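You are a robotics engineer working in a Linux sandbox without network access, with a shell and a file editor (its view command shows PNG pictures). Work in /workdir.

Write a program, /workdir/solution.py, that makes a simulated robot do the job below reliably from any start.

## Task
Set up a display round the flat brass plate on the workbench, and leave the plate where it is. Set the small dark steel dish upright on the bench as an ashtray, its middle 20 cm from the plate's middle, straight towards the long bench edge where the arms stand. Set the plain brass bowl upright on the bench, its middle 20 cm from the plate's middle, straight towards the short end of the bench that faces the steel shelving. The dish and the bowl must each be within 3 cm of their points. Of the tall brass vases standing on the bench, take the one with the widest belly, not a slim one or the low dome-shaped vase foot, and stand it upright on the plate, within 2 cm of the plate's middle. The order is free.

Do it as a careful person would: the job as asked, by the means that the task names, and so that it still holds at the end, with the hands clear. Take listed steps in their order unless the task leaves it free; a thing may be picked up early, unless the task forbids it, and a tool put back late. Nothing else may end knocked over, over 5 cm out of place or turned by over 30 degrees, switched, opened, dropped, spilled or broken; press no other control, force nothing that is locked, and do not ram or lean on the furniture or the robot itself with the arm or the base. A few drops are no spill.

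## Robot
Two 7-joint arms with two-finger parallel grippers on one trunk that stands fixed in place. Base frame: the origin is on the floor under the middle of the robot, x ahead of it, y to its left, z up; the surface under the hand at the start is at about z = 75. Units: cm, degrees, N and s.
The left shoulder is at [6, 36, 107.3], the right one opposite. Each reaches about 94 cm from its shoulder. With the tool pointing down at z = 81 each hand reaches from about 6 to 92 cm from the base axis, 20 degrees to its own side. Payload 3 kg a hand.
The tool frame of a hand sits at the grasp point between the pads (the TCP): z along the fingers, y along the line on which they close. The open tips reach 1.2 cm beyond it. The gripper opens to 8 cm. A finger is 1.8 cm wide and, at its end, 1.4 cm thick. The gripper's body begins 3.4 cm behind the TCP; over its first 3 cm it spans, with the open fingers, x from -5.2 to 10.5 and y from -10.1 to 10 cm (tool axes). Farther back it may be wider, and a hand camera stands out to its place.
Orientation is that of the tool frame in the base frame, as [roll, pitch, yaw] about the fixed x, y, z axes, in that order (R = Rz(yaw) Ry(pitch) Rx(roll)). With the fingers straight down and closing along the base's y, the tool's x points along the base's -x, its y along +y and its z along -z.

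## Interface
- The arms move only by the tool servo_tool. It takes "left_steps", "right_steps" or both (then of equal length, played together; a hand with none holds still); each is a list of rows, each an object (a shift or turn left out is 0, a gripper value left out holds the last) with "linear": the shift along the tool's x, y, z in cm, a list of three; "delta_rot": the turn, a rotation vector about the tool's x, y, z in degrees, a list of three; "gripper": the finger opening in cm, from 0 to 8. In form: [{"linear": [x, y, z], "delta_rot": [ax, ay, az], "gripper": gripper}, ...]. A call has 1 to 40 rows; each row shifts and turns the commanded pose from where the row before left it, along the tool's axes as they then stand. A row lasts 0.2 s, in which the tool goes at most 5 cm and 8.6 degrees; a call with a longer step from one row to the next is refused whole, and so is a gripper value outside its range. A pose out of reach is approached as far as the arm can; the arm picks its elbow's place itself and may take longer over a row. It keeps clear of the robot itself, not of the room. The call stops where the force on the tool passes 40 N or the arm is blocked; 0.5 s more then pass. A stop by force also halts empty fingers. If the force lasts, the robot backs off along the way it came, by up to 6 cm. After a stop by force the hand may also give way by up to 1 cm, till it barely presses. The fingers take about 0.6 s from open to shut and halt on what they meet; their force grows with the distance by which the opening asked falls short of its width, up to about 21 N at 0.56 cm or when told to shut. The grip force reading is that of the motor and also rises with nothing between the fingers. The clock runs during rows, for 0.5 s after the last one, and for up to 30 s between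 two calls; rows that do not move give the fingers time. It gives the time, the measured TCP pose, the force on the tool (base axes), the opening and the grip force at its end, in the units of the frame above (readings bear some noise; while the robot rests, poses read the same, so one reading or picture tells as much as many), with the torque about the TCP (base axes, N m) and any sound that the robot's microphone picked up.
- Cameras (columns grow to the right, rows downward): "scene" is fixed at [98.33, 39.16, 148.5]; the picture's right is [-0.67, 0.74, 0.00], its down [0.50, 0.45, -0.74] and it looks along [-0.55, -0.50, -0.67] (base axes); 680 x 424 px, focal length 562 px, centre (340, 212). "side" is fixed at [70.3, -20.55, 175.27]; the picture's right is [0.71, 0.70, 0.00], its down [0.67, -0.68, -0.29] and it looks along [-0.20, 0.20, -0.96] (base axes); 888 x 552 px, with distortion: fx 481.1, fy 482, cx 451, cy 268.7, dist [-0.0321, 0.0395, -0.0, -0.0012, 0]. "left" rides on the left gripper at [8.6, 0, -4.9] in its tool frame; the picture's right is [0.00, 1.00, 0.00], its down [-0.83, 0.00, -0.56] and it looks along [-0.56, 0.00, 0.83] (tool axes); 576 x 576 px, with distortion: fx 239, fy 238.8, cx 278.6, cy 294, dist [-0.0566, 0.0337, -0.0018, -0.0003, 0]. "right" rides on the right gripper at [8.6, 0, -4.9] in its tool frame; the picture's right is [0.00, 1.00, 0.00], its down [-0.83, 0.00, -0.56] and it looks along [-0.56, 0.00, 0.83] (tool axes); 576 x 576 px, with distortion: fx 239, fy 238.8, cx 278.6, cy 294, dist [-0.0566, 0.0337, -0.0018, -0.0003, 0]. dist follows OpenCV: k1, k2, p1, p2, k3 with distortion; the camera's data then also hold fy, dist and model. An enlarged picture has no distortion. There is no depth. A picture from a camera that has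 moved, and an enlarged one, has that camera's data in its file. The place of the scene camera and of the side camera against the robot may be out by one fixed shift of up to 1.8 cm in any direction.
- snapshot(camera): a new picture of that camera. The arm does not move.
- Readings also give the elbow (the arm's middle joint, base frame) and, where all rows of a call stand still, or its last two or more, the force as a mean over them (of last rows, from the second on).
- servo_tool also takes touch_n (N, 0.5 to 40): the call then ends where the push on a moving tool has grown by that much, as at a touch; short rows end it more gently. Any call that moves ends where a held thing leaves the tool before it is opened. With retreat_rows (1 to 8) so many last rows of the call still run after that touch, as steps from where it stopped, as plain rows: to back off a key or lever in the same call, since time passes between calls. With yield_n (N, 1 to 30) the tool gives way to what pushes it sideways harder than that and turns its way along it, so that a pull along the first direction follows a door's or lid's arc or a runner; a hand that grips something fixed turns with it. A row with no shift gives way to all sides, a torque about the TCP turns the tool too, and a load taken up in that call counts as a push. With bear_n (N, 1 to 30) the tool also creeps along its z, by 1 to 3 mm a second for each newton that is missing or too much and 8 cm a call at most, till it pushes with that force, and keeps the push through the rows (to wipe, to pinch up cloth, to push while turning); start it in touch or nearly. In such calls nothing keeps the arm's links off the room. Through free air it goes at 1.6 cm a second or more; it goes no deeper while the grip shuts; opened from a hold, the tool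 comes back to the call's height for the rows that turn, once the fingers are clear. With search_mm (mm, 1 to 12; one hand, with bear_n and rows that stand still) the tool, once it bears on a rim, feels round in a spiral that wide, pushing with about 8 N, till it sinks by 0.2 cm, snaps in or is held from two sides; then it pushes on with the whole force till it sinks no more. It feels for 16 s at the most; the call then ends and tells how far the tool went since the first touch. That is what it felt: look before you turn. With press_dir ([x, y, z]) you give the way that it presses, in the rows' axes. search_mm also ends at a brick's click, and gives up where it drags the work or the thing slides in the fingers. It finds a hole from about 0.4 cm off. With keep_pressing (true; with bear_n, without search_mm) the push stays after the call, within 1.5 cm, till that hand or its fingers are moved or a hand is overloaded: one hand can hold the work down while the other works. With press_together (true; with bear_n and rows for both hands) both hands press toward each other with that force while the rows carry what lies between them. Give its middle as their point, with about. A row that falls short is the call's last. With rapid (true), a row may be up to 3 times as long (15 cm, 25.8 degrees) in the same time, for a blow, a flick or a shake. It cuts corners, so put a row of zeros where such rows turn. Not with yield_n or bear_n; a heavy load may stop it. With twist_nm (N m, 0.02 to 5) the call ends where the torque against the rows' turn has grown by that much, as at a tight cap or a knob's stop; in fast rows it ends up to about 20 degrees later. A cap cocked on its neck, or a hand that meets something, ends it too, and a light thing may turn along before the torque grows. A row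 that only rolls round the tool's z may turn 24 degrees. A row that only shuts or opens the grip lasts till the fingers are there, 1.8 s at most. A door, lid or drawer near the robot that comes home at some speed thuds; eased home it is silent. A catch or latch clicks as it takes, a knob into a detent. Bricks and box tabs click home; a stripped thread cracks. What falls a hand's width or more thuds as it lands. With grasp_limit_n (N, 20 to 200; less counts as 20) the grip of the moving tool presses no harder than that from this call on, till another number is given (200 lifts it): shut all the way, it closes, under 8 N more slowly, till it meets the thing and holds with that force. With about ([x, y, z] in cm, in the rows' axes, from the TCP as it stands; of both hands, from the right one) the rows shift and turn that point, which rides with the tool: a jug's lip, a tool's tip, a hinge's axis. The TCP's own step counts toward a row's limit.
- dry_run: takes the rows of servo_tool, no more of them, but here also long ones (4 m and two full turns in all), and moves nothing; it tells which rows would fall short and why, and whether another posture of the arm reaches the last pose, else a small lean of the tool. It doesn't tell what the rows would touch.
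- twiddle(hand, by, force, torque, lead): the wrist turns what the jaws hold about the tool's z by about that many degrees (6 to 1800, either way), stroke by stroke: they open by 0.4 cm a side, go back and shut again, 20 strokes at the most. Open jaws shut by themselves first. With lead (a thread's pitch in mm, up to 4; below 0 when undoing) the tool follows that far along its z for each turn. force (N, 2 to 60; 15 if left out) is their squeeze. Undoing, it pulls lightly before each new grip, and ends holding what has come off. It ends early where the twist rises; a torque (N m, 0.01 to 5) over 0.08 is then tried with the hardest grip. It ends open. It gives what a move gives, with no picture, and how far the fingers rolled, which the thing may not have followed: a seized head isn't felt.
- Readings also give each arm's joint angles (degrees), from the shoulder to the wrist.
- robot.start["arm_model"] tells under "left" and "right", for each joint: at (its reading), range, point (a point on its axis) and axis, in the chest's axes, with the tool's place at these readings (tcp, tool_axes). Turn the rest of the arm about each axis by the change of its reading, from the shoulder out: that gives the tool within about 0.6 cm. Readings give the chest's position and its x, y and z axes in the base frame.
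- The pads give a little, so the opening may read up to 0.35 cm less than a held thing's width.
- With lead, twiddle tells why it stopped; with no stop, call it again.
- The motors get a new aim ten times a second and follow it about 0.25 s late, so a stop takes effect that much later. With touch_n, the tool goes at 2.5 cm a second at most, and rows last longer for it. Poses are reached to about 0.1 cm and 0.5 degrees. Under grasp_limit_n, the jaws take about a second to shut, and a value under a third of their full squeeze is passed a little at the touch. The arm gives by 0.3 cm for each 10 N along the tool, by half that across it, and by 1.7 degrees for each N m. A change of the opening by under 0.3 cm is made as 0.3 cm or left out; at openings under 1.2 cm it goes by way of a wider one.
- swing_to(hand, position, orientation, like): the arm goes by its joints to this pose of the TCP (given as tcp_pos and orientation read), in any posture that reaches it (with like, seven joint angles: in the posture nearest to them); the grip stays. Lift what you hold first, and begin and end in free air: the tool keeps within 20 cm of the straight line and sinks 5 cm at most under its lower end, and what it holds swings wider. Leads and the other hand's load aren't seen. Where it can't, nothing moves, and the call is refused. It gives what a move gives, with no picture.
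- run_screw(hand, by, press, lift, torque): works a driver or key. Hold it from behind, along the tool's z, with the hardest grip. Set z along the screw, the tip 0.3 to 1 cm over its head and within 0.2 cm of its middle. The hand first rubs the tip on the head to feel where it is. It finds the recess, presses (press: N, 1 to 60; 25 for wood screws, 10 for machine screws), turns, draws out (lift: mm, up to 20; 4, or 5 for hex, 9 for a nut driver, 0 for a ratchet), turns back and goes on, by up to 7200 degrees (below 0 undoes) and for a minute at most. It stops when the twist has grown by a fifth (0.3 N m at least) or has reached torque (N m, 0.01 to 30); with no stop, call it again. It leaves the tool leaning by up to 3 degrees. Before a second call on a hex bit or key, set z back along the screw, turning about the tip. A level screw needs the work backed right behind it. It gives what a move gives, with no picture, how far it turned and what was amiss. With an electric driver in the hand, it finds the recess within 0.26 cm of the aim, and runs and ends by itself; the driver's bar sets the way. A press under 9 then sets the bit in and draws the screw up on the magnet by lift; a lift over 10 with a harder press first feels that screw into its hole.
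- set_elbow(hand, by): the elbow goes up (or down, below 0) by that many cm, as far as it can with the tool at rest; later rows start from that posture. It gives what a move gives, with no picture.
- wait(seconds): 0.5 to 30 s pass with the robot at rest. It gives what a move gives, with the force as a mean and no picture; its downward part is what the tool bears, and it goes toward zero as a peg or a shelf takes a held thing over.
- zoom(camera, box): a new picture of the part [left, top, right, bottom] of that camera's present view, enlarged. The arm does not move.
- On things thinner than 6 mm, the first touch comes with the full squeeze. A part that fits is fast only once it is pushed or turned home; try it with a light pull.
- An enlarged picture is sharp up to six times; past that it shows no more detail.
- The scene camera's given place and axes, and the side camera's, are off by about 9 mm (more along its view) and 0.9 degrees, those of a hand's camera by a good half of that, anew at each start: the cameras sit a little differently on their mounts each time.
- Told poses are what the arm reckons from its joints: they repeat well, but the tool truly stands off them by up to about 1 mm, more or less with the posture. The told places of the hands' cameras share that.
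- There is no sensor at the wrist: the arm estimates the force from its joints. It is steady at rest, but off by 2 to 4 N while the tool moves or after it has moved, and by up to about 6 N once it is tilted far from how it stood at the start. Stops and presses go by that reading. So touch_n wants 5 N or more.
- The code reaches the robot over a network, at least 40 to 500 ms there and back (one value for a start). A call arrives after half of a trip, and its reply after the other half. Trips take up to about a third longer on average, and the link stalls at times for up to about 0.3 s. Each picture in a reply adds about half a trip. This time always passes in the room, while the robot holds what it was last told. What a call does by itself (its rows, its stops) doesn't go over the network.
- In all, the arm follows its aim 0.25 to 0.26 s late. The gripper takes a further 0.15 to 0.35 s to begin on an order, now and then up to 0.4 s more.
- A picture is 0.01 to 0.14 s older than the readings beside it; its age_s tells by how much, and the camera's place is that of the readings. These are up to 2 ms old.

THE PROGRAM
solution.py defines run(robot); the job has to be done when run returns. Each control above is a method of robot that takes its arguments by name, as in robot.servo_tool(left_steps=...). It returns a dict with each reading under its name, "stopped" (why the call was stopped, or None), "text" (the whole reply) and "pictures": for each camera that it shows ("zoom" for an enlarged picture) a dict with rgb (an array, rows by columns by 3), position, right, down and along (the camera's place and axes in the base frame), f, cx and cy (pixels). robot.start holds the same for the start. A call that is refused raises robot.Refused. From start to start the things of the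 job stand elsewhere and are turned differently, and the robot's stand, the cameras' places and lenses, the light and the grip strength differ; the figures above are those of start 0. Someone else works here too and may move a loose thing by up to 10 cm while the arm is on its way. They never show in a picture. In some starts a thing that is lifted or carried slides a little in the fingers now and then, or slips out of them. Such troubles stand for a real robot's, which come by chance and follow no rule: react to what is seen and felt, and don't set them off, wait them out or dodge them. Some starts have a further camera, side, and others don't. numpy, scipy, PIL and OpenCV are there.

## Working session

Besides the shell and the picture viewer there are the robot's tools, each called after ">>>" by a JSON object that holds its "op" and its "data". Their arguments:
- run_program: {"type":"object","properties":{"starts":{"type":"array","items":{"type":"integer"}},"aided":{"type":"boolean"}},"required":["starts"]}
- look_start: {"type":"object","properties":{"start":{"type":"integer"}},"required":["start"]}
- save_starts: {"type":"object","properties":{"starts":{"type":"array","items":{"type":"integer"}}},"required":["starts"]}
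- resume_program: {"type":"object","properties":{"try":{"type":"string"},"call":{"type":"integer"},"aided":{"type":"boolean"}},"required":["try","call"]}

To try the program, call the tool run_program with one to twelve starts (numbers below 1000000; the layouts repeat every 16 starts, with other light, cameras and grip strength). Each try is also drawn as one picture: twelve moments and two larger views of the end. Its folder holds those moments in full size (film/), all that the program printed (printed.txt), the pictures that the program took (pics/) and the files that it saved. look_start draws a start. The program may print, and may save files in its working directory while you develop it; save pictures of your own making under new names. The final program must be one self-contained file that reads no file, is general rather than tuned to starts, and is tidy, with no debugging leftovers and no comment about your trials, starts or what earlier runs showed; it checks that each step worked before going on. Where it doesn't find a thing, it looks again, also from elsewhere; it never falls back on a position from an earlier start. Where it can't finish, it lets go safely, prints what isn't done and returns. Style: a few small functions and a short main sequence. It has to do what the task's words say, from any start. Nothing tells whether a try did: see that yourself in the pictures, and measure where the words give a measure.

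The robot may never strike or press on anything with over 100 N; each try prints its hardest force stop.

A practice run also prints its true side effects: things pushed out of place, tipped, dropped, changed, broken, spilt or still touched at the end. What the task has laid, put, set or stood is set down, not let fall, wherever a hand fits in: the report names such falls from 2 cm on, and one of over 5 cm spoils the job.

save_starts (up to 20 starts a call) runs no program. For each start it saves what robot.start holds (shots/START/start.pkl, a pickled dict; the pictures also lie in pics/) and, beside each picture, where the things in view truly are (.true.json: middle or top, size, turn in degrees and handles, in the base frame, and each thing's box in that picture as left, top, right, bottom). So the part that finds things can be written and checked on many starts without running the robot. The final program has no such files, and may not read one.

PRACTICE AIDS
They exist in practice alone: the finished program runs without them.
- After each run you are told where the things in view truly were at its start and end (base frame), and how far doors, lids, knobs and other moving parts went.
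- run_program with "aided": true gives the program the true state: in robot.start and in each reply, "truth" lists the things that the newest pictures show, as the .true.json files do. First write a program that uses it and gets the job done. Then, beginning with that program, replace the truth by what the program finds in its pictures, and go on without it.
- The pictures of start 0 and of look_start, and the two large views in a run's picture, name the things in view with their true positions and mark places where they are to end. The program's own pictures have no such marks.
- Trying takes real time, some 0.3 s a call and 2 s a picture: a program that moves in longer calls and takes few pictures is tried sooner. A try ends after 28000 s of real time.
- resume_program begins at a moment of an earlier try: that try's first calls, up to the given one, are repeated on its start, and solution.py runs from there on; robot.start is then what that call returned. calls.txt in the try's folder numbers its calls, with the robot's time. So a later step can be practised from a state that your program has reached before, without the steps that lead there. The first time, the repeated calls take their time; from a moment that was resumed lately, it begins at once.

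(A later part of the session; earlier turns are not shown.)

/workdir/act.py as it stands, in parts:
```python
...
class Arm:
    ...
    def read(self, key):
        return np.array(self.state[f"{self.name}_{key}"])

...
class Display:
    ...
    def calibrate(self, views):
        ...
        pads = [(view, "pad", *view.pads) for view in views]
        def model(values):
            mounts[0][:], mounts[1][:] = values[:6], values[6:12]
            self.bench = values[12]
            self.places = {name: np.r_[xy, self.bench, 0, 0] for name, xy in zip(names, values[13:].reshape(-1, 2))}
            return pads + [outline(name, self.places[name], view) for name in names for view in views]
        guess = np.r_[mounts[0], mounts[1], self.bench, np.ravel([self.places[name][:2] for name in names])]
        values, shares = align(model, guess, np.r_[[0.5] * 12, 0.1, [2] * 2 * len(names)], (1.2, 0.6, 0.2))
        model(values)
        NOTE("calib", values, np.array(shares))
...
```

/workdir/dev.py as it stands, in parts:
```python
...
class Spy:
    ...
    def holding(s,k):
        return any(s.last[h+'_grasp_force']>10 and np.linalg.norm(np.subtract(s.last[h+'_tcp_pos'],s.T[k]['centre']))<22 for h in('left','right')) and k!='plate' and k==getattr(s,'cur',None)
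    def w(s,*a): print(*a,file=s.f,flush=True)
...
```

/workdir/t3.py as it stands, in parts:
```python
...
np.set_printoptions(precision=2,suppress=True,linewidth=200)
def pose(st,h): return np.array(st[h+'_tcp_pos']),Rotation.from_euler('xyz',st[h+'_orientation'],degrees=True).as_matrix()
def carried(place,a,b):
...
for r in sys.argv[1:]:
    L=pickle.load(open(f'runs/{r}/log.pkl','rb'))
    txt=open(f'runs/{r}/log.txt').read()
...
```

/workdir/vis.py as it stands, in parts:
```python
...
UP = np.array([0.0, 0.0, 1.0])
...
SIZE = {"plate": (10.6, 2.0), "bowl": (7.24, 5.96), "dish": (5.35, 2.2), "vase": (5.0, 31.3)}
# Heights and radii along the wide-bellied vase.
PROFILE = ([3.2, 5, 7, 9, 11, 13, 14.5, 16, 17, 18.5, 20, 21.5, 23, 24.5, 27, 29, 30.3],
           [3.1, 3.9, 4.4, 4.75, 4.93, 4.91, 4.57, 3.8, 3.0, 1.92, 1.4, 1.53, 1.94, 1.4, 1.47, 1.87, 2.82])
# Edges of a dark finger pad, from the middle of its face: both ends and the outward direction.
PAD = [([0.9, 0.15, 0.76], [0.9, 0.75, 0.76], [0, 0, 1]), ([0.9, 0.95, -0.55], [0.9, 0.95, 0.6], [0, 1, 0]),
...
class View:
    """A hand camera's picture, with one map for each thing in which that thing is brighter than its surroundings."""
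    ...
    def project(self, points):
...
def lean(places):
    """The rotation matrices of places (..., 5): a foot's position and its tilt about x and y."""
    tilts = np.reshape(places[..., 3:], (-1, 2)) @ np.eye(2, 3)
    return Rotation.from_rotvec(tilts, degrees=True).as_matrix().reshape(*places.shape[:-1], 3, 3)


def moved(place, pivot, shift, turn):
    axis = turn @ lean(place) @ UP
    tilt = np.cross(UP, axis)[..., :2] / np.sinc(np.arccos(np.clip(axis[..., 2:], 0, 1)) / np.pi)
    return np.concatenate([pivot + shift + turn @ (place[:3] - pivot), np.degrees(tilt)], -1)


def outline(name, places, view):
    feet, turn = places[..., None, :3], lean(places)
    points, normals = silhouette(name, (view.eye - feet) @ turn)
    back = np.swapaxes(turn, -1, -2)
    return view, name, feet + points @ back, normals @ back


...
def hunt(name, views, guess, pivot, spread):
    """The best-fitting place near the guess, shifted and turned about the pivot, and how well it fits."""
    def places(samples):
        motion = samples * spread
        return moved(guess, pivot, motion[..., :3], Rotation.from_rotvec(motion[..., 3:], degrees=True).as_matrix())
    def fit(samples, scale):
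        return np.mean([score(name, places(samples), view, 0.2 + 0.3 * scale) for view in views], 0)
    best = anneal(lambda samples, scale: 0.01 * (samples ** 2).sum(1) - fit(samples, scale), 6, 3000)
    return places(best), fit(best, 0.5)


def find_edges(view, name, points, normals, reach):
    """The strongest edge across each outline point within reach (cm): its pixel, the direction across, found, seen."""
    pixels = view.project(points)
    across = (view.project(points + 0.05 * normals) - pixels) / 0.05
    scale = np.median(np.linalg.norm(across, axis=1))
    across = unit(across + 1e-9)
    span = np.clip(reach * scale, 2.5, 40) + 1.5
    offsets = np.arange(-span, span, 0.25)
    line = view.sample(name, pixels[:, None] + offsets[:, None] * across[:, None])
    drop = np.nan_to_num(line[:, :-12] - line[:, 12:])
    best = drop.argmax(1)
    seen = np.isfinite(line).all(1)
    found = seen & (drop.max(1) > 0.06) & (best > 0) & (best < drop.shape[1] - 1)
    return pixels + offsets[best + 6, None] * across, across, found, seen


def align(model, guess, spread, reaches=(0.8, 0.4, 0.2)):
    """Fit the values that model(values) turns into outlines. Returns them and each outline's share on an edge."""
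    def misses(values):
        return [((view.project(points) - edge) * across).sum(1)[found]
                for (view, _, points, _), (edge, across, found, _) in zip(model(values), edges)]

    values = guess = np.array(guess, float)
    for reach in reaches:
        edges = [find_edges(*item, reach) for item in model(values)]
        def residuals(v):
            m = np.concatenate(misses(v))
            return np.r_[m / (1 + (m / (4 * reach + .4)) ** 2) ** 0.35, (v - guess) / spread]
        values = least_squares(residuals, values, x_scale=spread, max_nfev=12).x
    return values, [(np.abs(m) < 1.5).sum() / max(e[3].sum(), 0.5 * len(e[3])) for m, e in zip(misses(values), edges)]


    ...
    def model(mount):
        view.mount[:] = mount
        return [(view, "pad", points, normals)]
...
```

>>> {"op": "run_program", "data": {"starts": [11,12,13,14,16,17,18,19], "aided": true}}

```text
start 11: the program ran to its end; ended at 195 s after 121 calls; force stops 0; side effects: none; picture: runs/009_start11/film.png
truly, at the start (base frame, cm): dark steel dish middle [32.7, -1.0, 76.1], turned -82.0 degrees; workbench left end top [47.0, -2.0, 75.0], turned -90.0 degrees; plain brass bowl middle [47.0, -24.0, 78.0], turned -90.0 degrees; wide brass vase middle [62.6, -15.9, 90.6], turned 137.0 degrees; plain brass plate middle [56.7, 4.0, 76.0], turned -90.0 degrees; red-banded punch middle [41.1, -37.7, 81.9], turned 45.0 degrees; blue-banded punch middle [41.5, -42.1, 81.9], turned 88.0 degrees; green-banded punch middle [41.5, -46.3, 81.9], turned 143.0 degrees; wooden-handled scriber middle [49.6, -46.8, 75.6], turned -87.0 degrees; wooden punch block middle [41.5, -44.0, 77.7], turned -90.0 degrees; large brass vase foot middle [77.4, -47.8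, 84.8], turned -70.0 degrees
truly, at the end (base frame, cm): dark steel dish middle [36.2, 3.1, 76.1], turned -85.0 degrees; workbench left end top [47.0, -2.0, 75.0], turned -90.0 degrees; plain brass bowl middle [55.2, 24.4, 78.0], turned -108.0 degrees; wide brass vase middle [55.9, 4.4, 91.0], turned 155.0 degrees; plain brass plate middle [56.7, 4.0, 76.0], turned -90.0 degrees; red-banded punch middle [41.1, -37.7, 81.9], turned 45.0 degrees; blue-banded punch middle [41.5, -42.1, 81.9], turned 88.0 degrees

start 12: the program ran to its end; ended at 175 s after 138 calls; force stops 0; side effects: none; picture: runs/009_start12/film.png
truly, at the start (base frame, cm): dark steel dish middle [37.7, -19.7, 76.1], turned -175.0 degrees; workbench left end top [52.0, 3.0, 75.0], turned -90.0 degrees; plain brass bowl middle [52.0, -19.0, 78.0], turned -90.0 degrees; wide brass vase middle [80.2, -14.6, 90.6], turned -96.0 degrees; plain brass plate middle [62.1, 12.6, 76.0], turned -90.0 degrees; red-banded punch middle [46.1, -32.7, 81.9], turned 45.0 degrees; blue-banded punch middle [46.5, -37.1, 81.9], turned 88.0 degrees; green-banded punch middle [46.5, -41.3, 81.9], turned 143.0 degrees; wooden punch block middle [46.5, -39.0, 77.7], turned -90.0 degrees; wooden-handled scriber middle [54.6, -41.8, 75.6], turned -87.0 degrees
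truly, at the end (base frame, cm): dark steel dish middle [42.0, 11.7, 76.1], turned -175.0 degrees; workbench left end top [52.0, 3.0, 75.0], turned -90.0 degrees; plain brass bowl middle [61.9, 32.6, 78.0], turned -91.0 degrees; wide brass vase middle [61.9, 12.5, 91.0], turned -74.0 degrees; plain brass plate middle [62.1, 12.6, 76.0], turned -90.0 degrees; red-banded punch middle [46.1, -32.7, 81.9], turned 45.0 degrees; blue-banded punch middle [46.5, -37.1, 81.9], turned 88.0 degrees; green-banded punch middle [46.5, -41.3, 81.9], turned 143.0 degrees

start 13: the program ran to its end; ended at 165 s after 119 calls; force stops 0; side effects: none; picture: runs/009_start13/film.png
truly, at the start (base frame, cm): dark steel dish middle [40.1, 0.4, 76.1], turned -112.0 degrees; workbench left end top [52.0, -2.0, 75.0], turned -90.0 degrees; plain brass bowl middle [52.0, -24.0, 78.0], turned -90.0 degrees; wide brass vase middle [67.0, -16.0, 90.6], turned -120.0 degrees; plain brass plate middle [63.6, 5.3, 76.0], turned -90.0 degrees; red-banded punch middle [46.1, -37.7, 81.9], turned 45.0 degrees; blue-banded punch middle [46.5, -42.1, 81.9], turned 88.0 degrees; green-banded punch middle [46.5, -46.3, 81.9], turned 143.0 degrees
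truly, at the end (base frame, cm): dark steel dish middle [43.5, 4.2, 76.1], turned -114.0 degrees; workbench left end top [52.0, -2.0, 75.0], turned -90.0 degrees; plain brass bowl middle [63.4, 25.4, 78.0], turned -108.0 degrees; wide brass vase middle [64.0, 5.0, 91.0], turned -100.0 degrees; plain brass plate middle [63.6, 5.3, 76.0], turned -90.0 degrees; red-banded punch middle [46.1, -37.7, 81.9], turned 45.0 degrees; blue-banded punch middle [46.5, -42.1, 81.9], turned 88.0 degrees; green-banded punch middle [46.5, -46.3, 81.9], turned 143.0 degrees

start 14: the program ran to its end; ended at 188 s after 140 calls; force stops 0; side effects: none; picture: runs/009_start14/film.png
truly, at the start (base frame, cm): dark steel dish middle [38.1, -5.8, 76.1], turned -172.0 degrees; workbench left end top [52.0, -7.0, 75.0], turned -90.0 degrees; plain brass bowl middle [52.0, -29.0, 78.0], turned -90.0 degrees; wide brass vase middle [78.7, -29.5, 90.6], turned -146.0 degrees; plain brass plate middle [65.6, -10.0, 76.0], turned -90.0 degrees; red-banded punch middle [46.1, -42.7, 81.9], turned 45.0 degrees; blue-banded punch middle [46.5, -47.1, 81.9], turned 88.0 degrees; green-banded punch middle [46.5, -51.3, 81.9], turned 143.0 degrees; wooden punch block middle [46.5, -49.0, 77.7], turned -90.0 degrees; wooden-handled scriber middle [54.6, -51.8, 75.6], turned -87.0 degrees
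truly, at the end (base frame, cm): dark steel dish middle [45.8, -11.1, 76.1], turned -180.0 degrees; workbench left end top [52.0, -7.0, 75.0], turned -90.0 degrees; plain brass bowl middle [65.5, 10.2, 78.0], turned -108.0 degrees; wide brass vase middle [65.4, -9.9, 91.0], turned -126.0 degrees; plain brass plate middle [65.6, -10.0, 76.0], turned -90.0 degrees; red-banded punch middle [46.1, -42.7, 81.9], turned 45.0 degrees
the left hand did not get there (stopped in row 6 (left hand): the held thing left the tool; the commanded pose is now the measured one)

start 16: the program ran to its end; ended at 398 s after 241 calls; force stops 0; side effects: none; picture: runs/009_start16/film.png
truly, at the start (base frame, cm): dark steel dish middle [37.3, -9.2, 76.1], turned -96.0 degrees; workbench left end top [47.0, -2.0, 75.0], turned -90.0 degrees; plain brass bowl middle [55.5, -20.1, 78.0], turned -99.0 degrees; wide brass vase middle [74.3, -16.8, 90.6], turned 146.0 degrees; plain brass plate middle [55.0, 6.2, 76.0], turned -90.0 degrees; red-banded punch middle [41.1, -37.7, 81.9], turned 45.0 degrees; blue-banded punch middle [41.5, -42.1, 81.9], turned 88.0 degrees; green-banded punch middle [41.5, -46.3, 81.9], turned 143.0 degrees; wooden punch block middle [41.5, -44.0, 77.7], turned -90.0 degrees; wooden-handled scriber middle [49.6, -46.8, 75.6], turned -87.0 degrees
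truly, at the end (base frame, cm): dark steel dish middle [35.5, 5.4, 76.1], turned -104.0 degrees; workbench left end top [47.0, -2.0, 75.0], turned -90.0 degrees; plain brass bowl middle [55.0, 26.2, 78.0], turned -107.0 degrees; wide brass vase middle [53.9, 7.3, 91.0], turned 166.0 degrees; plain brass plate middle [55.0, 6.2, 76.0], turned -90.0 degrees; red-banded punch middle [41.1, -37.7, 81.9], turned 45.0 degrees; blue-banded punch middle [41.5, -42.1, 81.9], turned 88.0 degrees; green-banded punch middle [41.5, -46.3, 81.9], turned 143.0 degrees; wooden punch block middle [41.5, -44.0, 77.7], turned -90.0 degrees; wooden-handled scriber middle [49.6, -46.8, 75.6], turned -87.0 degrees
the vase is no longer where it was
the vase is no longer where it was
the vase is no longer where it was
the vase is no longer where it was
the vase is no longer where it was
the vase is no longer where it was
the vase is no longer where it was
the vase is no longer where it was
the vase is no longer where it was
Not done: ['vase']

start 17: the program ran to its end; ended at 188 s after 122 calls; force stops 0; side effects: none; picture: runs/009_start17/film.png
truly, at the start (base frame, cm): dark steel dish middle [41.1, -4.8, 76.1], turned 162.0 degrees; workbench left end top [52.0, -7.0, 75.0], turned -90.0 degrees; plain brass bowl middle [46.9, -27.4, 78.0], turned -171.0 degrees; wide brass vase middle [80.8, -27.3, 90.6], turned 2.0 degrees; plain brass plate middle [64.4, 1.2, 76.0], turned -90.0 degrees; red-banded punch middle [46.1, -42.7, 81.9], turned 45.0 degrees; blue-banded punch middle [46.5, -47.1, 81.9], turned 88.0 degrees; green-banded punch middle [46.5, -51.3, 81.9], turned 143.0 degrees
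truly, at the end (base frame, cm): dark steel dish middle [44.3, 0.4, 76.1], turned 156.0 degrees; workbench left end top [52.0, -7.0, 75.0], turned -90.0 degrees; plain brass bowl middle [64.6, 21.1, 78.0], turned -164.0 degrees; wide brass vase middle [64.6, 1.3, 91.0], turned 24.0 degrees; plain brass plate middle [64.4, 1.2, 76.0], turned -90.0 degrees; red-banded punch middle [46.1, -42.7, 81.9], turned 45.0 degrees

start 18: the program ran to its end; ended at 177 s after 126 calls; force stops 0; side effects: none; picture: runs/009_start18/film.png
truly, at the start (base frame, cm): dark steel dish middle [41.0, -13.0, 76.1], turned -90.0 degrees; workbench left end top [52.0, -2.0, 75.0], turned -90.0 degrees; plain brass bowl middle [52.0, -24.0, 78.0], turned -90.0 degrees; wide brass vase middle [72.1, -15.5, 90.6], turned -15.0 degrees; plain brass plate middle [63.0, 7.0, 76.0], turned -90.0 degrees; red-banded punch middle [46.1, -37.7, 81.9], turned 45.0 degrees; blue-banded punch middle [46.5, -42.1, 81.9], turned 88.0 degrees; green-banded punch middle [46.5, -46.3, 81.9], turned 143.0 degrees; wooden-handled scriber middle [54.6, -46.8, 75.6], turned -87.0 degrees; large brass vase foot middle [82.4, -47.8, 84.8], turned -70.0 degrees; wooden punch block middle [46.5, -44.0, 77.7], turned -90.0 degrees
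truly, at the end (base frame, cm): dark steel dish middle [42.8, 6.1, 76.1], turned -91.0 degrees; workbench left end top [52.0, -2.0, 75.0], turned -90.0 degrees; plain brass bowl middle [62.5, 26.8, 78.0], turned -83.0 degrees; wide brass vase middle [63.3, 7.0, 91.0], turned 8.0 degrees; plain brass plate middle [63.0, 7.0, 76.0], turned -90.0 degrees; red-banded punch middle [46.1, -37.7, 81.9], turned 45.0 degrees; blue-banded punch middle [46.5, -42.1, 81.9], turned 88.0 degrees; green-banded punch middle [46.5, -46.3, 81.9], turned 143.0 degrees

start 19: the program ran to its end; ended at 268 s after 195 calls; force stops 0; side effects: none; picture: runs/009_start19/film.png
truly, at the start (base frame, cm): dark steel dish middle [40.7, -15.7, 76.1], turned -2.0 degrees; workbench left end top [52.0, 3.0, 75.0], turned -90.0 degrees; plain brass bowl middle [57.7, -17.9, 78.0], turned -83.0 degrees; wide brass vase middle [74.0, -10.4, 90.6], turned -163.0 degrees; plain brass plate middle [62.6, 11.6, 76.0], turned -90.0 degrees; red-banded punch middle [46.1, -32.7, 81.9], turned 45.0 degrees; blue-banded punch middle [46.5, -37.1, 81.9], turned 88.0 degrees; green-banded punch middle [46.5, -41.3, 81.9], turned 143.0 degrees; wooden punch block middle [46.5, -39.0, 77.7], turned -90.0 degrees; wooden-handled scriber middle [54.6, -41.8, 75.6], turned -87.0 degrees; large brass vase foot middle [82.4, -42.8, 84.8], turned -70.0 degrees; brown felt dauber middle [64.0, -55.0, 77.1], turned -90.0 degrees
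truly, at the end (base frame, cm): dark steel dish middle [42.3, 11.2, 76.1], turned -3.0 degrees; workbench left end top [52.0, 3.0, 75.0], turned -90.0 degrees; plain brass bowl middle [63.0, 31.8, 78.0], turned -108.0 degrees; wide brass vase middle [61.7, 11.7, 91.0], turned -136.0 degrees; plain brass plate middle [62.6, 11.6, 76.0], turned -90.0 degrees; red-banded punch middle [46.1, -32.7, 81.9], turned 45.0 degrees; blue-banded punch middle [46.5, -37.1, 81.9], turned 88.0 degrees; green-banded punch middle [46.5, -41.3, 81.9], turned 143.0 degrees
the vase would not stand straight
the vase is no longer where it was
```

```bash
cd /workdir && for s in 16 19; do echo == $s; grep "track vase\|PRINT\|TRUE\|find vase 1\|short" runs/009_start$s/log.txt | cut -c1-170 | head -44; done
```

```text
== 16
    short 0.06
    short 0.38
      TRUE bowl [54.9, 26.4, 78.2] -> [55.0, 26.2, 78.0] tilt 0 [75.0, 81.0]
58 dry right hand would fall short: row 4 (row 4: the arm would meet the other arm; short by 3.2 cm and 0.0 degrees; no clear posture reaches the last pose f
59 dry right hand would fall short: row 4 (row 4: the arm would meet the other arm; short by 3.2 cm and 0.0 degrees; no clear posture reaches the last pose f
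60 dry right hand would fall short: row 4 (row 4: the arm would meet the other arm; short by 3.2 cm and 0.0 degrees; no clear posture reaches the last pose f
61 dry right hand would fall short: row 4 (row 4: the arm would meet the other arm; short by 3.2 cm and 0.0 degrees; no clear posture reaches the last pose f
    short 0.05
    short 0.61
    find vase 1 [ 74.96 -15.71  75.29   0.     0.  ] 0.93 0.81 ERR [0.66 1.09]
    find vase 1 [ 74.44 -16.62  75.28   0.     0.  ] 0.91 0.86 ERR [0.14 0.18]
    find vase 1 [ 74.35 -16.84  75.28   0.01   0.01] 0.87 0.66 ERR [ 0.05 -0.04]
    short 0.06
    track vase [ 74.15 -16.27  81.26   2.03   1.23] 0.6 [-0.29  0.57  0.05  2.01  1.2 ] ERR [ 0.09 -0.03  0.3 ] tilt 0
    track vase [ 70.65 -12.12  81.44   1.73   0.92] 0.57 [-0.16  0.58  0.17  1.93  0.87] ERR [0.1  0.01 0.48] tilt 0
    track vase [67.49 -7.55 81.24  2.6   0.15] 0.57 [ 0.19  0.8  -0.05  2.52 -0.02] ERR [0.23 0.14 0.17] tilt 0
    track vase [64.3  -4.84 81.08 -2.41 -1.76] 0.65 [ 0.51 -0.66 -0.23 -2.27 -1.65] ERR [ 0.12 -0.08  0.01] tilt 0
    track vase [61.13 -1.1  81.05 -3.54 -2.3 ] 0.65 [ 0.69 -1.07 -0.18 -3.2  -2.16] ERR [ 0.2  -0.23  0.06] tilt 0
    track vase [57.41  3.44 81.16 -2.76 -2.01] 0.7 [ 0.72 -0.84 -0.18 -2.66 -2.04] ERR [ 0.16 -0.11  0.08] tilt 0
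    track vase [56.17  5.22 80.9  -3.24 -2.92] 0.73 [ 0.91 -1.13 -0.33 -3.08 -2.57] ERR [ 0.37 -0.3  -0.2 ] tilt 0
    short 0.74
    track vase [54.72  6.9  75.53  0.96  0.28] 0.67 [ 0.79 -0.6  -0.38 -2.01 -2.47] ERR [ 0.2  -0.06 -0.12] tilt 4
      TRUE vase [54.6, 6.7, 91.3] -> [53.9, 7.3, 91.0] tilt 0 [75.4, 106.7]
    find vase 1 [54.24  8.88 75.33 -0.   -0.01] 0.86 0.53 ERR [0.34 1.58]
    find vase 1 [54.    7.34 75.39  0.   -0.02] 0.83 0.45 ERR [0.1  0.04]
PRINT the vase is no longer where it was
    find vase 1 [54.26  9.09 75.32 -0.   -0.01] 0.85 0.52 ERR [0.36 1.79]
PRINT the vase is no longer where it was
    find vase 1 [54.28  8.96 75.33 -0.   -0.01] 0.85 0.53 ERR [0.38 1.66]
PRINT the vase is no longer where it was
    find vase 1 [54.25  9.02 75.33 -0.01 -0.02] 0.86 0.55 ERR [0.35 1.72]
PRINT the vase is no longer where it was
    find vase 1 [54.28  9.05 75.33  0.   -0.01] 0.85 0.55 ERR [0.38 1.75]
PRINT the vase is no longer where it was
    find vase 1 [54.27  9.08 75.33 -0.01 -0.01] 0.86 0.5 ERR [0.37 1.78]
PRINT the vase is no longer where it was
    find vase 1 [54.22  8.93 75.33 -0.   -0.01] 0.85 0.52 ERR [0.32 1.63]
PRINT the vase is no longer where it was
    find vase 1 [54.21  8.97 75.32  0.   -0.  ] 0.86 0.52 ERR [0.31 1.67]
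PRINT the vase is no longer where it was
    find vase 1 [54.31  9.05 75.32 -0.01 -0.02] 0.86 0.5 ERR [0.41 1.75]
PRINT the vase is no longer where it was
PRINT Not done: ['vase']
== 19
    short 0.04
    short 0.41
    short 0.13
    short 0.36
    find vase 1 [74.71 -9.22 75.3   0.01 -0.  ] 0.93 0.86 ERR [0.71 1.18]
    find vase 1 [ 74.22 -10.03  75.3    0.01  -0.  ] 0.9 0.82 ERR [0.22 0.37]
    find vase 1 [ 74.04 -10.36  75.27   0.01   0.01] 0.82 0.64 ERR [0.04 0.04]
    short 0.13
    track vase [ 73.35 -10.09  81.08   1.25   2.21] 0.6 [-0.66  0.29 -0.2   1.11  2.18] ERR [-0.15 -0.13  0.01] tilt 0
    track vase [71.07 -5.06 80.98  1.3   1.73] 0.64 [-0.44  0.44 -0.32  1.35  1.63] ERR [ 0.04 -0.02 -0.08] tilt 0
    track vase [68.8  -0.18 81.    1.01  1.11] 0.67 [-0.23  0.33 -0.27  0.9   1.13] ERR [ 0.1   0.05 -0.06] tilt 0
    track vase [66.15  4.57 81.03  1.04  1.05] 0.66 [-0.19  0.31 -0.21  1.02  1.04] ERR [ 0.13 -0.02 -0.03] tilt 1
    track vase [64.54  8.43 81.02 -2.07 -2.28] 0.74 [ 0.66 -0.69 -0.27 -2.28 -2.25] ERR [ 0.11 -0.1  -0.05] tilt 0
    track vase [61.97 11.6  80.87  0.15  1.78] 0.73 [-0.49 -0.08 -0.36  0.02  1.68] ERR [ 0.05 -0.15 -0.18] tilt 1
    short 0.49
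    track vase [63.94 10.64 75.42 -2.7  -2.76] 0.71 [ 0.82 -1.05 -0.24 -2.81 -2.73] ERR [ 0.18 -0.32 -0.07] tilt 1
    track vase [62.72 11.84 78.06  0.59  1.18] 0.65 [-0.3   0.1  -0.08  0.47  1.14] ERR [ 0.05 -0.02  0.11] tilt 1
    short 0.48
    track vase [63.54 10.78 75.5  -2.09 -2.49] 0.71 [ 0.66 -0.72 -0.15 -2.17 -2.33] ERR [ 0.16 -0.15  0.02] tilt 1
    track vase [63.34 10.69 77.84 -2.46 -2.18] 0.71 [ 0.51 -0.87 -0.23 -2.58 -2.23] ERR [ 0.05 -0.13 -0.14] tilt 1
    short 0.63
    track vase [61.55 12.24 75.94  2.35  3.66] 0.58 [-0.42 -0.33  0.13 -0.48  1.39] ERR [0.05 0.   0.34] tilt 3
    track vase [61.39 11.59 77.97  0.51  4.58] 0.63 [-0.62 -0.98 -0.35 -2.31  2.32] ERR [ 0.14 -0.15 -0.13] tilt 3
    short 0.55
    track vase [63.52 10.39 75.31 -3.88 -4.07] 0.72 [ 0.4  -2.1  -0.42 -5.96 -1.65] ERR [ 0.11 -0.26 -0.32] tilt 2
    track vase [63.67 10.27 77.82 -4.2  -4.37] 0.73 [ 0.53 -2.26 -0.45 -6.38 -1.94] ERR [ 0.18 -0.29 -0.31] tilt 2
    short 0.92
PRINT the vase would not stand straight
      TRUE vase [62.3, 11.7, 93.7] -> [62.7, 11.5, 91.0] tilt 0 [75.4, 106.7]
    find vase 1 [63.06 13.32 75.36 -0.   -0.01] 0.84 0.5 ERR [0.36 1.82]
PRINT the vase is no longer where it was
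    find vase 1 [62.91 12.41 75.35 -0.   -0.01] 0.84 0.58 ERR [0.21 0.91]
    find vase 1 [62.85 11.86 75.41 -0.   -0.02] 0.83 0.54 ERR [0.15 0.36]
    find vase 1 [62.77 11.47 75.46 -0.   -0.02] 0.93 0.67 ERR [ 0.07 -0.03]
    short 0.02
    track vase [63.48 10.78 81.47 -1.94 -2.25] 0.74 [ 0.64 -0.69 -0.02 -1.93 -2.18] ERR [ 0.06 -0.09 -0.01] tilt 0
    track vase [63.19 10.71 81.42 -2.24 -2.38] 0.74 [ 0.64 -0.74 -0.02 -2.   -2.15] ERR [ 0.04 -0.08  0.04] tilt 0
    short 0.49
    track vase [62.36 11.   75.5  -1.78  0.07] 0.69 [ 0.55 -1.34 -0.17 -3.74 -2.04] ERR [-0.02 -0.11 -0.06] tilt 2
      TRUE vase [62.4, 11.6, 91.2] -> [61.7, 11.7, 91.0] tilt 0 [75.4, 106.7]
```

```bash
cd /workdir && for s in 12 14; do echo == $s; grep "track\|PRINT\|TRUE" runs/009_start$s/log.txt | cut -c1-150 | sed 's/\[[^]]*\]//' ; done
```

```text
== 12
    track bowl  0.63 [ 0.02  0.01 -0.21  0.2  -1.11] ERR [-0.1  -0.06 -0.1 ] tilt 1
    track bowl  0.68 [ 0.1   0.05 -0.26  0.86 -1.69] ERR [-0.01 -0.03 -0.14] tilt 1
    track bowl  0.57 [ 0.23 -0.2  -0.15 -1.94 -1.82] ERR [ 0.15 -0.11 -0.16] tilt 2
    track bowl  0.61 [ 0.16 -0.05  0.13 -1.62 -1.05] ERR [0.07 0.06 0.21] tilt 2
    track bowl  0.62 [ 0.07 -0.19  0.04 -2.49 -1.71] ERR [-0.03  0.07  0.1 ] tilt 2
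    track bowl  0.42 [-0.   -0.24  0.06 -3.8  -0.27] ERR [-0.07  0.04  0.07] tilt 2
    track bowl  0.53 [-0.06 -0.19 -0.08 -2.17 -1.33] ERR [-0.21  0.04 -0.07] tilt 2
    track bowl  0.5 [ 0.42 -0.14 -0.14 -2.03 -2.38] ERR [ 0.34  0.04 -0.05] tilt 3
      TRUE bowl  -> [61.9, 32.6, 78.0] tilt 0 [75.0, 81.0]
    track dish  0.69 [ 0.54  0.68 -1.68 12.46 -7.87] ERR [ 0.23  0.39 -0.6 ] tilt 13
    track dish  0.81 [ 0.38  0.36 -1.25  8.9  -5.88] ERR [ 0.05  0.21 -0.13] tilt 12
    track dish  0.79 [ 0.27  0.53 -1.23  9.29 -4.14] ERR [ 0.    0.26 -0.08] tilt 13
    track dish  0.79 [ 0.22  0.59 -1.22  9.57 -3.84] ERR [ 0.    0.33 -0.08] tilt 13
    track dish  0.68 [-0.06  0.31 -0.31 -2.44 -0.67] ERR [-0.13  0.61 -0.18] tilt 1
    track vase  0.59 [-0.17  0.18  0.12  0.53  0.8 ] ERR [ 0.02 -0.03  0.28] tilt 0
    track vase  0.59 [ 0.29  0.04  0.01  0.39 -0.19] ERR [ 0.19 -0.13  0.25] tilt 0
    track vase  0.61 [0.15 0.35 0.35 0.8  0.1 ] ERR [0.21 0.12 0.52] tilt 0
    track vase  0.65 [ 0.4   0.21  0.37  0.54 -0.92] ERR [0.24 0.07 0.58] tilt 0
    track vase  0.69 [ 0.28 -0.08  0.07 -0.67 -0.81] ERR [ 0.09 -0.01  0.28] tilt 1
    track vase  0.75 [ 0.35  0.17  0.4   0.3  -0.77] ERR [0.17 0.1  0.57] tilt 0
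    track vase  0.78 [0.15 0.25 0.13 0.68 0.04] ERR [0.12 0.03 0.29] tilt 0
    track vase  0.73 [-0.35  0.11  0.22  0.26  1.41] ERR [-0.   -0.03  0.32] tilt 0
== 14
    track bowl  0.58 [ 0.16  0.15 -0.02  0.19 -0.21] ERR [ 0.08 -0.11  0.06] tilt 1
    track bowl  0.57 [ 0.12  0.08 -0.04  0.05  0.14] ERR [ 0.01 -0.24  0.01] tilt 1
    track bowl  0.72 [ 0.35  0.18 -0.13  0.24 -1.  ] ERR [ 0.19 -0.14 -0.08] tilt 1
    track bowl  0.66 [ 0.23  0.06 -0.06 -1.34 -0.84] ERR [ 0.07 -0.08  0.  ] tilt 0
    track bowl  0.61 [ 0.62  0.09 -0.25 -0.8  -1.54] ERR [ 0.44 -0.08 -0.2 ] tilt 1
    track bowl  0.64 [ 0.25  0.07  0.   -0.14 -1.33] ERR [ 0.01 -0.15 -0.01] tilt 1
    track bowl  0.71 [ 0.27  0.1  -0.13  0.26 -0.9 ] ERR [ 0.15 -0.14 -0.05] tilt 0
PRINT the left hand did not get there (stopped in row 6 (left hand): the held thing left the tool; the commanded pose is now the measured one)
    track dish  0.65 [ 0.08  0.6  -1.42 16.35  1.06] ERR [0.08 0.3  0.28] tilt 15
    track dish  0.78 [ 0.12  0.53 -1.66 12.6  -4.87] ERR [-0.03  0.34  0.01] tilt 14
    track dish  0.58 [-0.3   0.33 -0.18  9.21 10.25] ERR [-0.11  0.51  0.38] tilt 0
    track vase  0.65 [-0.5   0.33 -3.23  0.78  1.88] ERR [ 0.02 -0.24  0.41] tilt 1
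    track vase  0.58 [-0.28  0.59 -3.23  1.35  1.19] ERR [ 0.05 -0.04  0.31] tilt 1
    track vase  0.61 [-0.17  0.52 -3.28  1.02  0.96] ERR [ 0.08 -0.02  0.25] tilt 1
    track vase  0.63 [-0.17  0.4  -3.3   0.82  0.84] ERR [ 0.09 -0.11  0.28] tilt 1
    track vase  0.64 [ 0.35  0.68 -3.7   1.44 -0.29] ERR [ 0.33 -0.1   0.24] tilt 1
    track vase  0.64 [ 0.23  0.34 -3.78  0.55 -0.  ] ERR [ 0.23 -0.26  0.08] tilt 1
    track vase  0.69 [ 0.31  0.24 -3.84  0.25 -0.35] ERR [ 0.24 -0.33  0.05] tilt 0
```

```bash
cd /workdir && cat > common.py <<'EOF'
import pickle,numpy as np,cv2,sys,glob,re,time,builtins
builtins.NOTE=lambda *a:None
from act import *
np.set_printoptions(precision=2,suppress=True,linewidth=200)
def pose(st,h): return np.array(st[h+'_tcp_pos']),Rotation.from_euler('xyz',st[h+'_orientation'],degrees=True).as_matrix()
def load(r):
    L=pickle.load(open(f'runs/{r}/log.pkl','rb'));m=L[0]['calib']
    for e in L: e['mount']=m[:6] if e['hand']=='left' else m[6:12]
    return L
def view(e): return View(e['pic'],e['mount'])
def draw(e,items,size=576,crop=None,text=''):
    v=view(e);im=e['pic']['rgb'][...,::-1].copy();P=[v.project(outline(n,p,v)[2]) for n,p in items]
    x0=y0=0;s=size/576
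    if crop:
        c=np.median(P[0],0);x0,y0=np.clip(c-crop/2,0,576-crop).astype(int);im=im[y0:y0+crop,x0:x0+crop];s=size/crop
    im=cv2.resize(im,(size,size),interpolation=cv2.INTER_CUBIC)
    for Q,col in zip(P,[(0,0,255),(0,255,0),(255,0,0),(255,0,255)]):
        for q in Q: cv2.circle(im,tuple(np.round((q-[x0,y0])*s).astype(int).tolist()),1,col,-1)
    cv2.putText(im,text,(6,20),0,0.6,(0,255,0),2);return im
def sheet(ims,n,f='v/s.png'):
    ims=ims+[ims[0]*0]*(-len(ims)%n);cv2.imwrite(f,np.vstack([np.hstack(ims[i:i+n]) for i in range(0,len(ims),n)]))
EOF
python3 - <<'EOF'
from common import *
L=load('009_start16')
idx=[i for i,e in enumerate(L) if 'track' in e and e['track'][0]=='vase']
ims=[]
def tp(e): c=e['truth']['vase']['centre'];return np.r_[c[0],c[1],c[2]-15.65,0,0]
i0=idx[0]
for j in (i0-4,i0-3,idx[5]-1): ims.append(draw(L[j],[('vase',tp(L[j]))],500,text=str(j)))
for j in (idx[0],idx[5]): ims.append(draw(L[j],[('vase',tp(L[j]))],500,crop=200,text=str(j)))
j=idx[-1]+3;ims.append(draw(L[j],[('vase',tp(L[j]))],500,text=str(j)))
sheet(ims,3)
EOF
```

```text
(no output)
```

View /workdir/v/s.png

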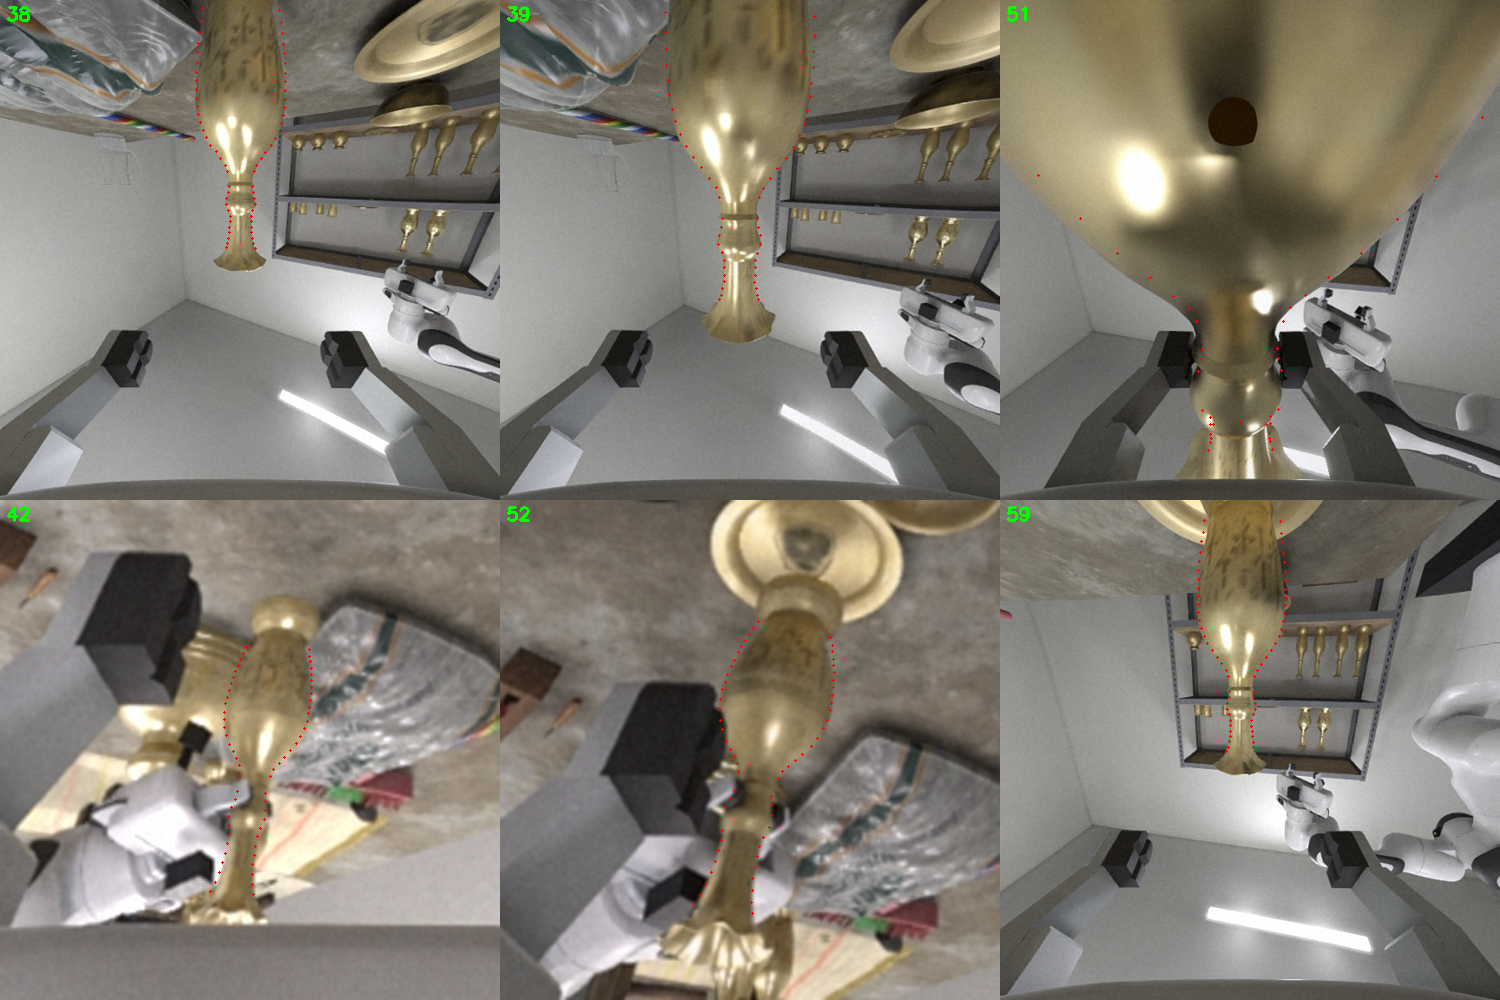

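```bash
cd /workdir && cat > t5.py <<'EOF'
from common import *
import vis,collections
H=np.tile(np.r_[5:20:0.75, 21:30:0.75], 2)
D=collections.defaultdict(list)
for r in sorted(glob.glob('runs/009_*')):
    L=load(r[5:]);dz=L[0]['calib'][12]-75
    for e in L:
        T=e['truth'].get('vase')
        if not T or T['tilt']>0: continue
        c=T['centre'];p=np.r_[c[0],c[1],c[2]-15.65+dz,0,0];v=view(e)
        d=np.linalg.norm(v.eye-p[:3]-[0,0,15])
        k=0 if d<9 else 1 if d<16 else 2 if d<24 else 3 if d<33 else 4
        _,_,P,N=outline('vase',p,v)
        edge,across,found,seen=find_edges(v,'vase',P,N,0.5)
        px=v.project(P);sc=np.linalg.norm(v.project(P+.05*N)-px,axis=1)/.05
        off=((edge-px)*across).sum(1)/sc;off[~found]=np.nan
        n=len(off)//2;D[k].append((off[:n]+off[n:])/2)
print('h    r   '+'  '.join(f'k{k}({len(D[k])})' for k in range(5)))
import warnings;warnings.simplefilter('ignore')
for i,h in enumerate(H[:len(H)//2]):
    print('%5.2f %.2f '%(h,np.interp(h,*PROFILE))+'  '.join('%5.2f/%2d'%(np.nanmedian(np.array(D[k])[:,i]),min(99,np.isfinite(np.array(D[k])[:,i]).sum())) for k in range(5)))
EOF
python3 t5.py
```

```text
h    r   k0(31)  k1(9)  k2(10)  k3(35)  k4(337)
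 5.00 3.90   nan/ 0    nan/ 0    nan/ 0  -0.54/ 9  -0.33/99
 5.75 4.09   nan/ 0    nan/ 0    nan/ 0  -0.50/ 9  -0.49/99
 6.50 4.28   nan/ 0    nan/ 0    nan/ 0  -0.47/10  -0.51/96
 7.25 4.44   nan/ 0    nan/ 0  -0.27/ 2  -0.31/13  -0.48/99
 8.00 4.58   nan/ 0    nan/ 0  -0.22/ 5  -0.31/19  -0.42/99
 8.75 4.71   nan/ 0  -0.15/ 1  -0.21/ 9  -0.26/20  -0.39/99
 9.50 4.79   nan/ 0  -0.07/ 5  -0.09/ 9  -0.10/21  -0.29/99
10.25 4.86   nan/ 0  -0.01/ 7  -0.06/10  -0.06/19  -0.24/99
11.00 4.93   nan/ 0   0.01/ 7  -0.02/ 9   0.00/19  -0.15/99
11.75 4.92   nan/ 0   0.09/ 8   0.05/10   0.04/11  -0.08/99
12.50 4.92  0.16/ 2   0.10/ 8   0.07/10   0.06/19  -0.08/99
13.25 4.85  0.13/19   0.06/ 4   0.03/ 9  -0.04/17  -0.03/99
14.00 4.68  0.08/10   0.08/ 6   0.12/ 5  -0.16/17   0.03/99
14.75 4.44  0.09/25   0.08/ 9   0.09/ 7  -0.06/20   0.07/99
15.50 4.06  0.09/31   0.08/ 9   0.04/10   0.00/20   0.09/99
16.25 3.60  0.12/21   0.12/ 9   0.05/10  -0.01/21   0.08/99
17.00 3.00  0.02/28   0.17/ 9   0.04/10   0.01/20   0.09/99
17.75 2.46 -0.04/29  -0.00/ 9   0.01/10  -0.05/20   0.08/99
18.50 1.92  0.07/31   0.08/ 9   0.07/10   0.02/19   0.14/99
19.25 1.66 -0.03/31  -0.03/ 9  -0.01/10  -0.03/19  -0.02/99
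21.00 1.49  0.35/17   0.19/ 8   0.11/10   0.16/19   0.01/99
21.75 1.60  0.07/30  -0.01/ 9  -0.02/10   0.02/19  -0.10/99
22.50 1.80  0.20/28   0.01/ 9  -0.01/10   0.01/18  -0.02/99
23.25 1.85  0.09/31   0.10/ 9   0.07/10   0.05/ 9   0.11/99
24.00 1.58 -0.03/24  -0.23/ 9  -0.02/ 8  -0.06/19   0.00/99
24.75 1.41 -0.01/30  -0.20/ 4   0.01/ 8  -0.01/19  -0.04/99
25.50 1.43  0.03/27  -0.16/ 6  -0.01/10   0.00/19  -0.07/99
26.25 1.45  0.02/27  -0.29/ 6   0.01/10   0.02/19  -0.06/99
27.00 1.47  0.35/22  -0.28/ 7   0.05/10   0.08/19  -0.04/99
27.75 1.62  0.55/22  -0.02/ 6  -0.00/10   0.01/19  -0.08/99
28.50 1.77  0.78/17   0.14/ 8   0.01/10   0.05/19  -0.06/99
29.25 2.05 -0.33/30   0.11/ 9   0.01/10   0.18/17  -0.08/99/workdir/t5.py:16: RuntimeWarning: divide by zero encountered in divide
  off=((edge-px)*across).sum(1)/sc;off[~found]=np.nan
```

```bash
cd /workdir && python3 - <<'EOF'
s=open('vis.py').read()
a=s.index('PROFILE = ');b=s.index('# Edges of a dark')
s=s[:a]+'''PROFILE = ([3.2, 5, 6.5, 8, 9.5, 11, 12.5, 14, 15.5, 17, 18.5, 20, 21, 21.8, 23.2, 24.6, 27, 28.5, 29.3, 30.3],
           [2.8, 3.35, 3.8, 4.25, 4.66, 4.92, 5.0, 4.76, 4.14, 3.06, 1.98, 1.42, 1.65, 1.6, 1.95, 1.4, 1.5, 1.8, 2.1, 2.8])
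'''+s[b:]
s=s.replace('''    return pixels + offsets[best + 6, None] * across, across, found, seen
''','''    weight = 1 if name == "pad" else 1 / np.hypot(1, 0.12 * scale)
    return pixels + offsets[best + 6, None] * across, weight * across, found, seen
''')
s=s.replace('''def align(model, guess, spread, reaches=(0.8, 0.4, 0.2)):''','''def align(model, guess, spread, reaches=(0.8, 0.4, 0.2), start=None):''')
s=s.replace('''    values = guess = np.array(guess, float)
''','''    values = np.array(guess if start is None else start, float)
''')
s=s.replace('''    return places(best), fit(best, 0.5)
''','''    best, _ = align(lambda v: [outline(name, places(v), view) for view in views], np.zeros(6), np.ones(6), (0.5, 0.3), best)
    return places(best), fit(best, 0.5)
''')
open('vis.py','w').write(s)
EOF
python3 t5.py 2>/dev/null | awk 'NR%3==1'
cat > t6.py <<'EOF'
from common import *
from multiprocessing import Pool
def f(r):
    L=load(r[5:]);out=[]
    for i,e in enumerate(L):
        if 'track' not in e: continue
        name,g=e['track'];own=L[i-1];tcp=pose(own['state'],own['hand'])[0]
        p,fit=hunt(name,[view(own),view(e)],g,tcp,GRASP[name]['play'])
        T=e['truth'].get(name)
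        if not T: continue
        c=p[:3]+lean(p)@UP*SIZE[name][1]/2
        out.append((r,i,name,fit,*(c-T['centre']),np.hypot(*p[3:]),T['tilt']))
    return out
if __name__=='__main__':
    R=sum(Pool(8).map(f,sorted(sum([glob.glob(f'runs/{a}*') for a in sys.argv[1:]],[]))),[])
    for n in TOLERANCE:
        A=np.array([x[3:] for x in R if x[2]==n]);et=A[:,4]-A[:,5]
        print(n,len(A),'fit min/med',A[:,0].min().round(2),np.median(A[:,0]).round(2),'mean',A[:,1:4].mean(0),'sd',A[:,1:4].std(0),'max',np.abs(A[:,1:4]).max(0),'tilt err rms %.1f max %.1f'%(np.sqrt((et**2).mean()),np.abs(et).max()))
    for x in R:
        if x[2]=='vase' and abs(x[7]-x[8])>1.8 or np.abs(x[4:7]).max()>0.9: print(x[:3],np.array(x[3:]))
EOF
nproc; time OMP_NUM_THREADS=1 python3 t6.py 009
```

```text
h    r   k0(31)  k1(9)  k2(10)  k3(35)  k4(337)
 6.50 3.80   nan/ 0    nan/ 0   0.06/ 3   0.03/27  -0.10/99
 8.75 4.46   nan/ 0    nan/ 0   0.02/ 8  -0.02/22  -0.14/99
11.00 4.92   nan/ 0   0.01/ 7  -0.01/10   0.00/19  -0.15/99
13.25 4.88  0.02/19   0.02/ 6   0.00/ 9  -0.03/18  -0.06/99
15.50 4.14  0.00/30   0.00/ 9  -0.02/ 9  -0.04/20   0.02/99
17.75 2.52 -0.02/29  -0.02/ 9  -0.01/10  -0.06/20   0.03/99
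21.00 1.65  0.03/22   0.00/ 8  -0.03/10  -0.00/19  -0.12/99
23.25 1.93  0.00/30   0.00/ 9  -0.01/10  -0.01/12   0.02/99
25.50 1.44 -0.00/31  -0.01/ 5  -0.01/10  -0.01/19  -0.07/99
27.75 1.65  0.13/21  -0.01/ 9  -0.02/10  -0.01/19  -0.10/99
2
bowl 63 fit min/med 0.27 0.59 mean [0.04 0.03 0.01] sd [0.29 0.1  0.12] max [1.65 0.48 0.64] tilt err rms 0.8 max 3.1
dish 30 fit min/med 0.34 0.6 mean [-0.07  0.32  0.  ] sd [0.28 0.29 0.25] max [0.88 0.96 0.84] tilt err rms 3.3 max 8.5
vase 67 fit min/med 0.44 0.64 mean [ 0.03 -0.1   0.15] sd [0.09 0.09 0.11] max [0.28 0.35 0.39] tilt err rms 1.2 max 3.1
('runs/009_start11', 19, 'bowl') [ 0.45  1.65 -0.15 -0.42  4.11  1.  ]
('runs/009_start11', 46, 'vase') [ 0.72  0.05 -0.08  0.36  2.85  1.  ]
('runs/009_start11', 48, 'vase') [ 0.72  0.05 -0.07  0.34  0.8   3.  ]
('runs/009_start13', 29, 'dish') [ 0.59 -0.4   0.96  0.4  10.92 14.  ]
('runs/009_start16', 46, 'vase') [ 0.57  0.28 -0.2  -0.2   2.8   0.  ]
('runs/009_start16', 48, 'vase') [0.61 0.19 0.02 0.22 1.94 0.  ]
('runs/009_start16', 50, 'vase') [ 0.65  0.13 -0.02  0.26  2.39  0.  ]
('runs/009_start16', 52, 'vase') [ 0.64  0.08 -0.12  0.1   2.11  0.  ]
('runs/009_start16', 56, 'vase') [ 0.71  0.16 -0.23 -0.08  0.92  4.  ]
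('runs/009_start17', 15, 'bowl') [ 0.27 -1.33  0.48  0.64  4.71  2.  ]
('runs/009_start19', 66, 'vase') [ 0.71 -0.01 -0.07  0.05  4.42  2.  ]
('runs/009_start19', 68, 'vase') [ 0.71  0.06 -0.1   0.08  4.56  2.  ]
real	0m53.324s
user	1m17.381s
sys	0m22.207s
```

```bash
cd /workdir && python3 - <<'EOF'
s=open('vis.py').read()
s=s.replace('''    best, _ = align(lambda v: [outline(name, places(v), view) for view in views], np.zeros(6), np.ones(6), (0.5, 0.3), best)
    return places(best), fit(best, 0.5)
''','''    def model(values):
        """Each further camera may be a little off the first."""
        offsets = np.pad(values[6:].reshape(-1, 3), [(1, 0), (0, 2)])
        return [outline(name, places(values[:6]) + 0.3 * offset, view) for view, offset in zip(views, offsets)]
    start = np.pad(best, (0, 3 * len(views) - 3))
    best = align(model, 0 * start, np.ones(len(start)), (0.5, 0.3), start)[0][:6]
    return places(best), fit(best, 0.5)
''')
s=s.replace('''def moved(place''','''def middle(name, place):
    return place[:3] + lean(place) @ UP * SIZE[name][1] / 2


def moved(place''',1)
open('vis.py','w').write(s)
EOF
time OMP_NUM_THREADS=1 python3 t6.py 009
```

```text
bowl 63 fit min/med 0.26 0.59 mean [-0.01  0.06  0.04] sd [0.25 0.1  0.11] max [1.48 0.55 0.7 ] tilt err rms 0.7 max 2.9
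dish 30 fit min/med 0.33 0.59 mean [-0.14  0.4   0.05] sd [0.28 0.28 0.26] max [0.88 0.99 0.92] tilt err rms 3.2 max 8.5
vase 67 fit min/med 0.42 0.63 mean [ 0.   -0.14  0.09] sd [0.09 0.11 0.09] max [0.24 0.42 0.23] tilt err rms 1.1 max 3.2
('runs/009_start11', 48, 'vase') [ 0.71 -0.03 -0.18  0.23  1.05  3.  ]
('runs/009_start13', 29, 'dish') [ 0.58 -0.43  0.99  0.4  10.71 14.  ]
('runs/009_start16', 35, 'dish') [ 0.41 -0.45  0.69  0.92  9.54  1.  ]
('runs/009_start16', 50, 'vase') [ 0.62  0.11 -0.05  0.22  2.18  0.  ]
('runs/009_start16', 52, 'vase') [ 0.62  0.05 -0.3  -0.12  2.02  0.  ]
('runs/009_start16', 56, 'vase') [ 0.71  0.14 -0.31 -0.19  0.8   4.  ]
('runs/009_start17', 15, 'bowl') [ 0.26 -1.48  0.55  0.7   4.91  2.  ]
('runs/009_start19', 66, 'vase') [ 0.72 -0.01 -0.05  0.07  4.4   2.  ]
('runs/009_start19', 68, 'vase') [ 0.71  0.06 -0.07  0.08  4.38  2.  ]
real	0m56.562s
user	1m23.910s
sys	0m21.924s
```

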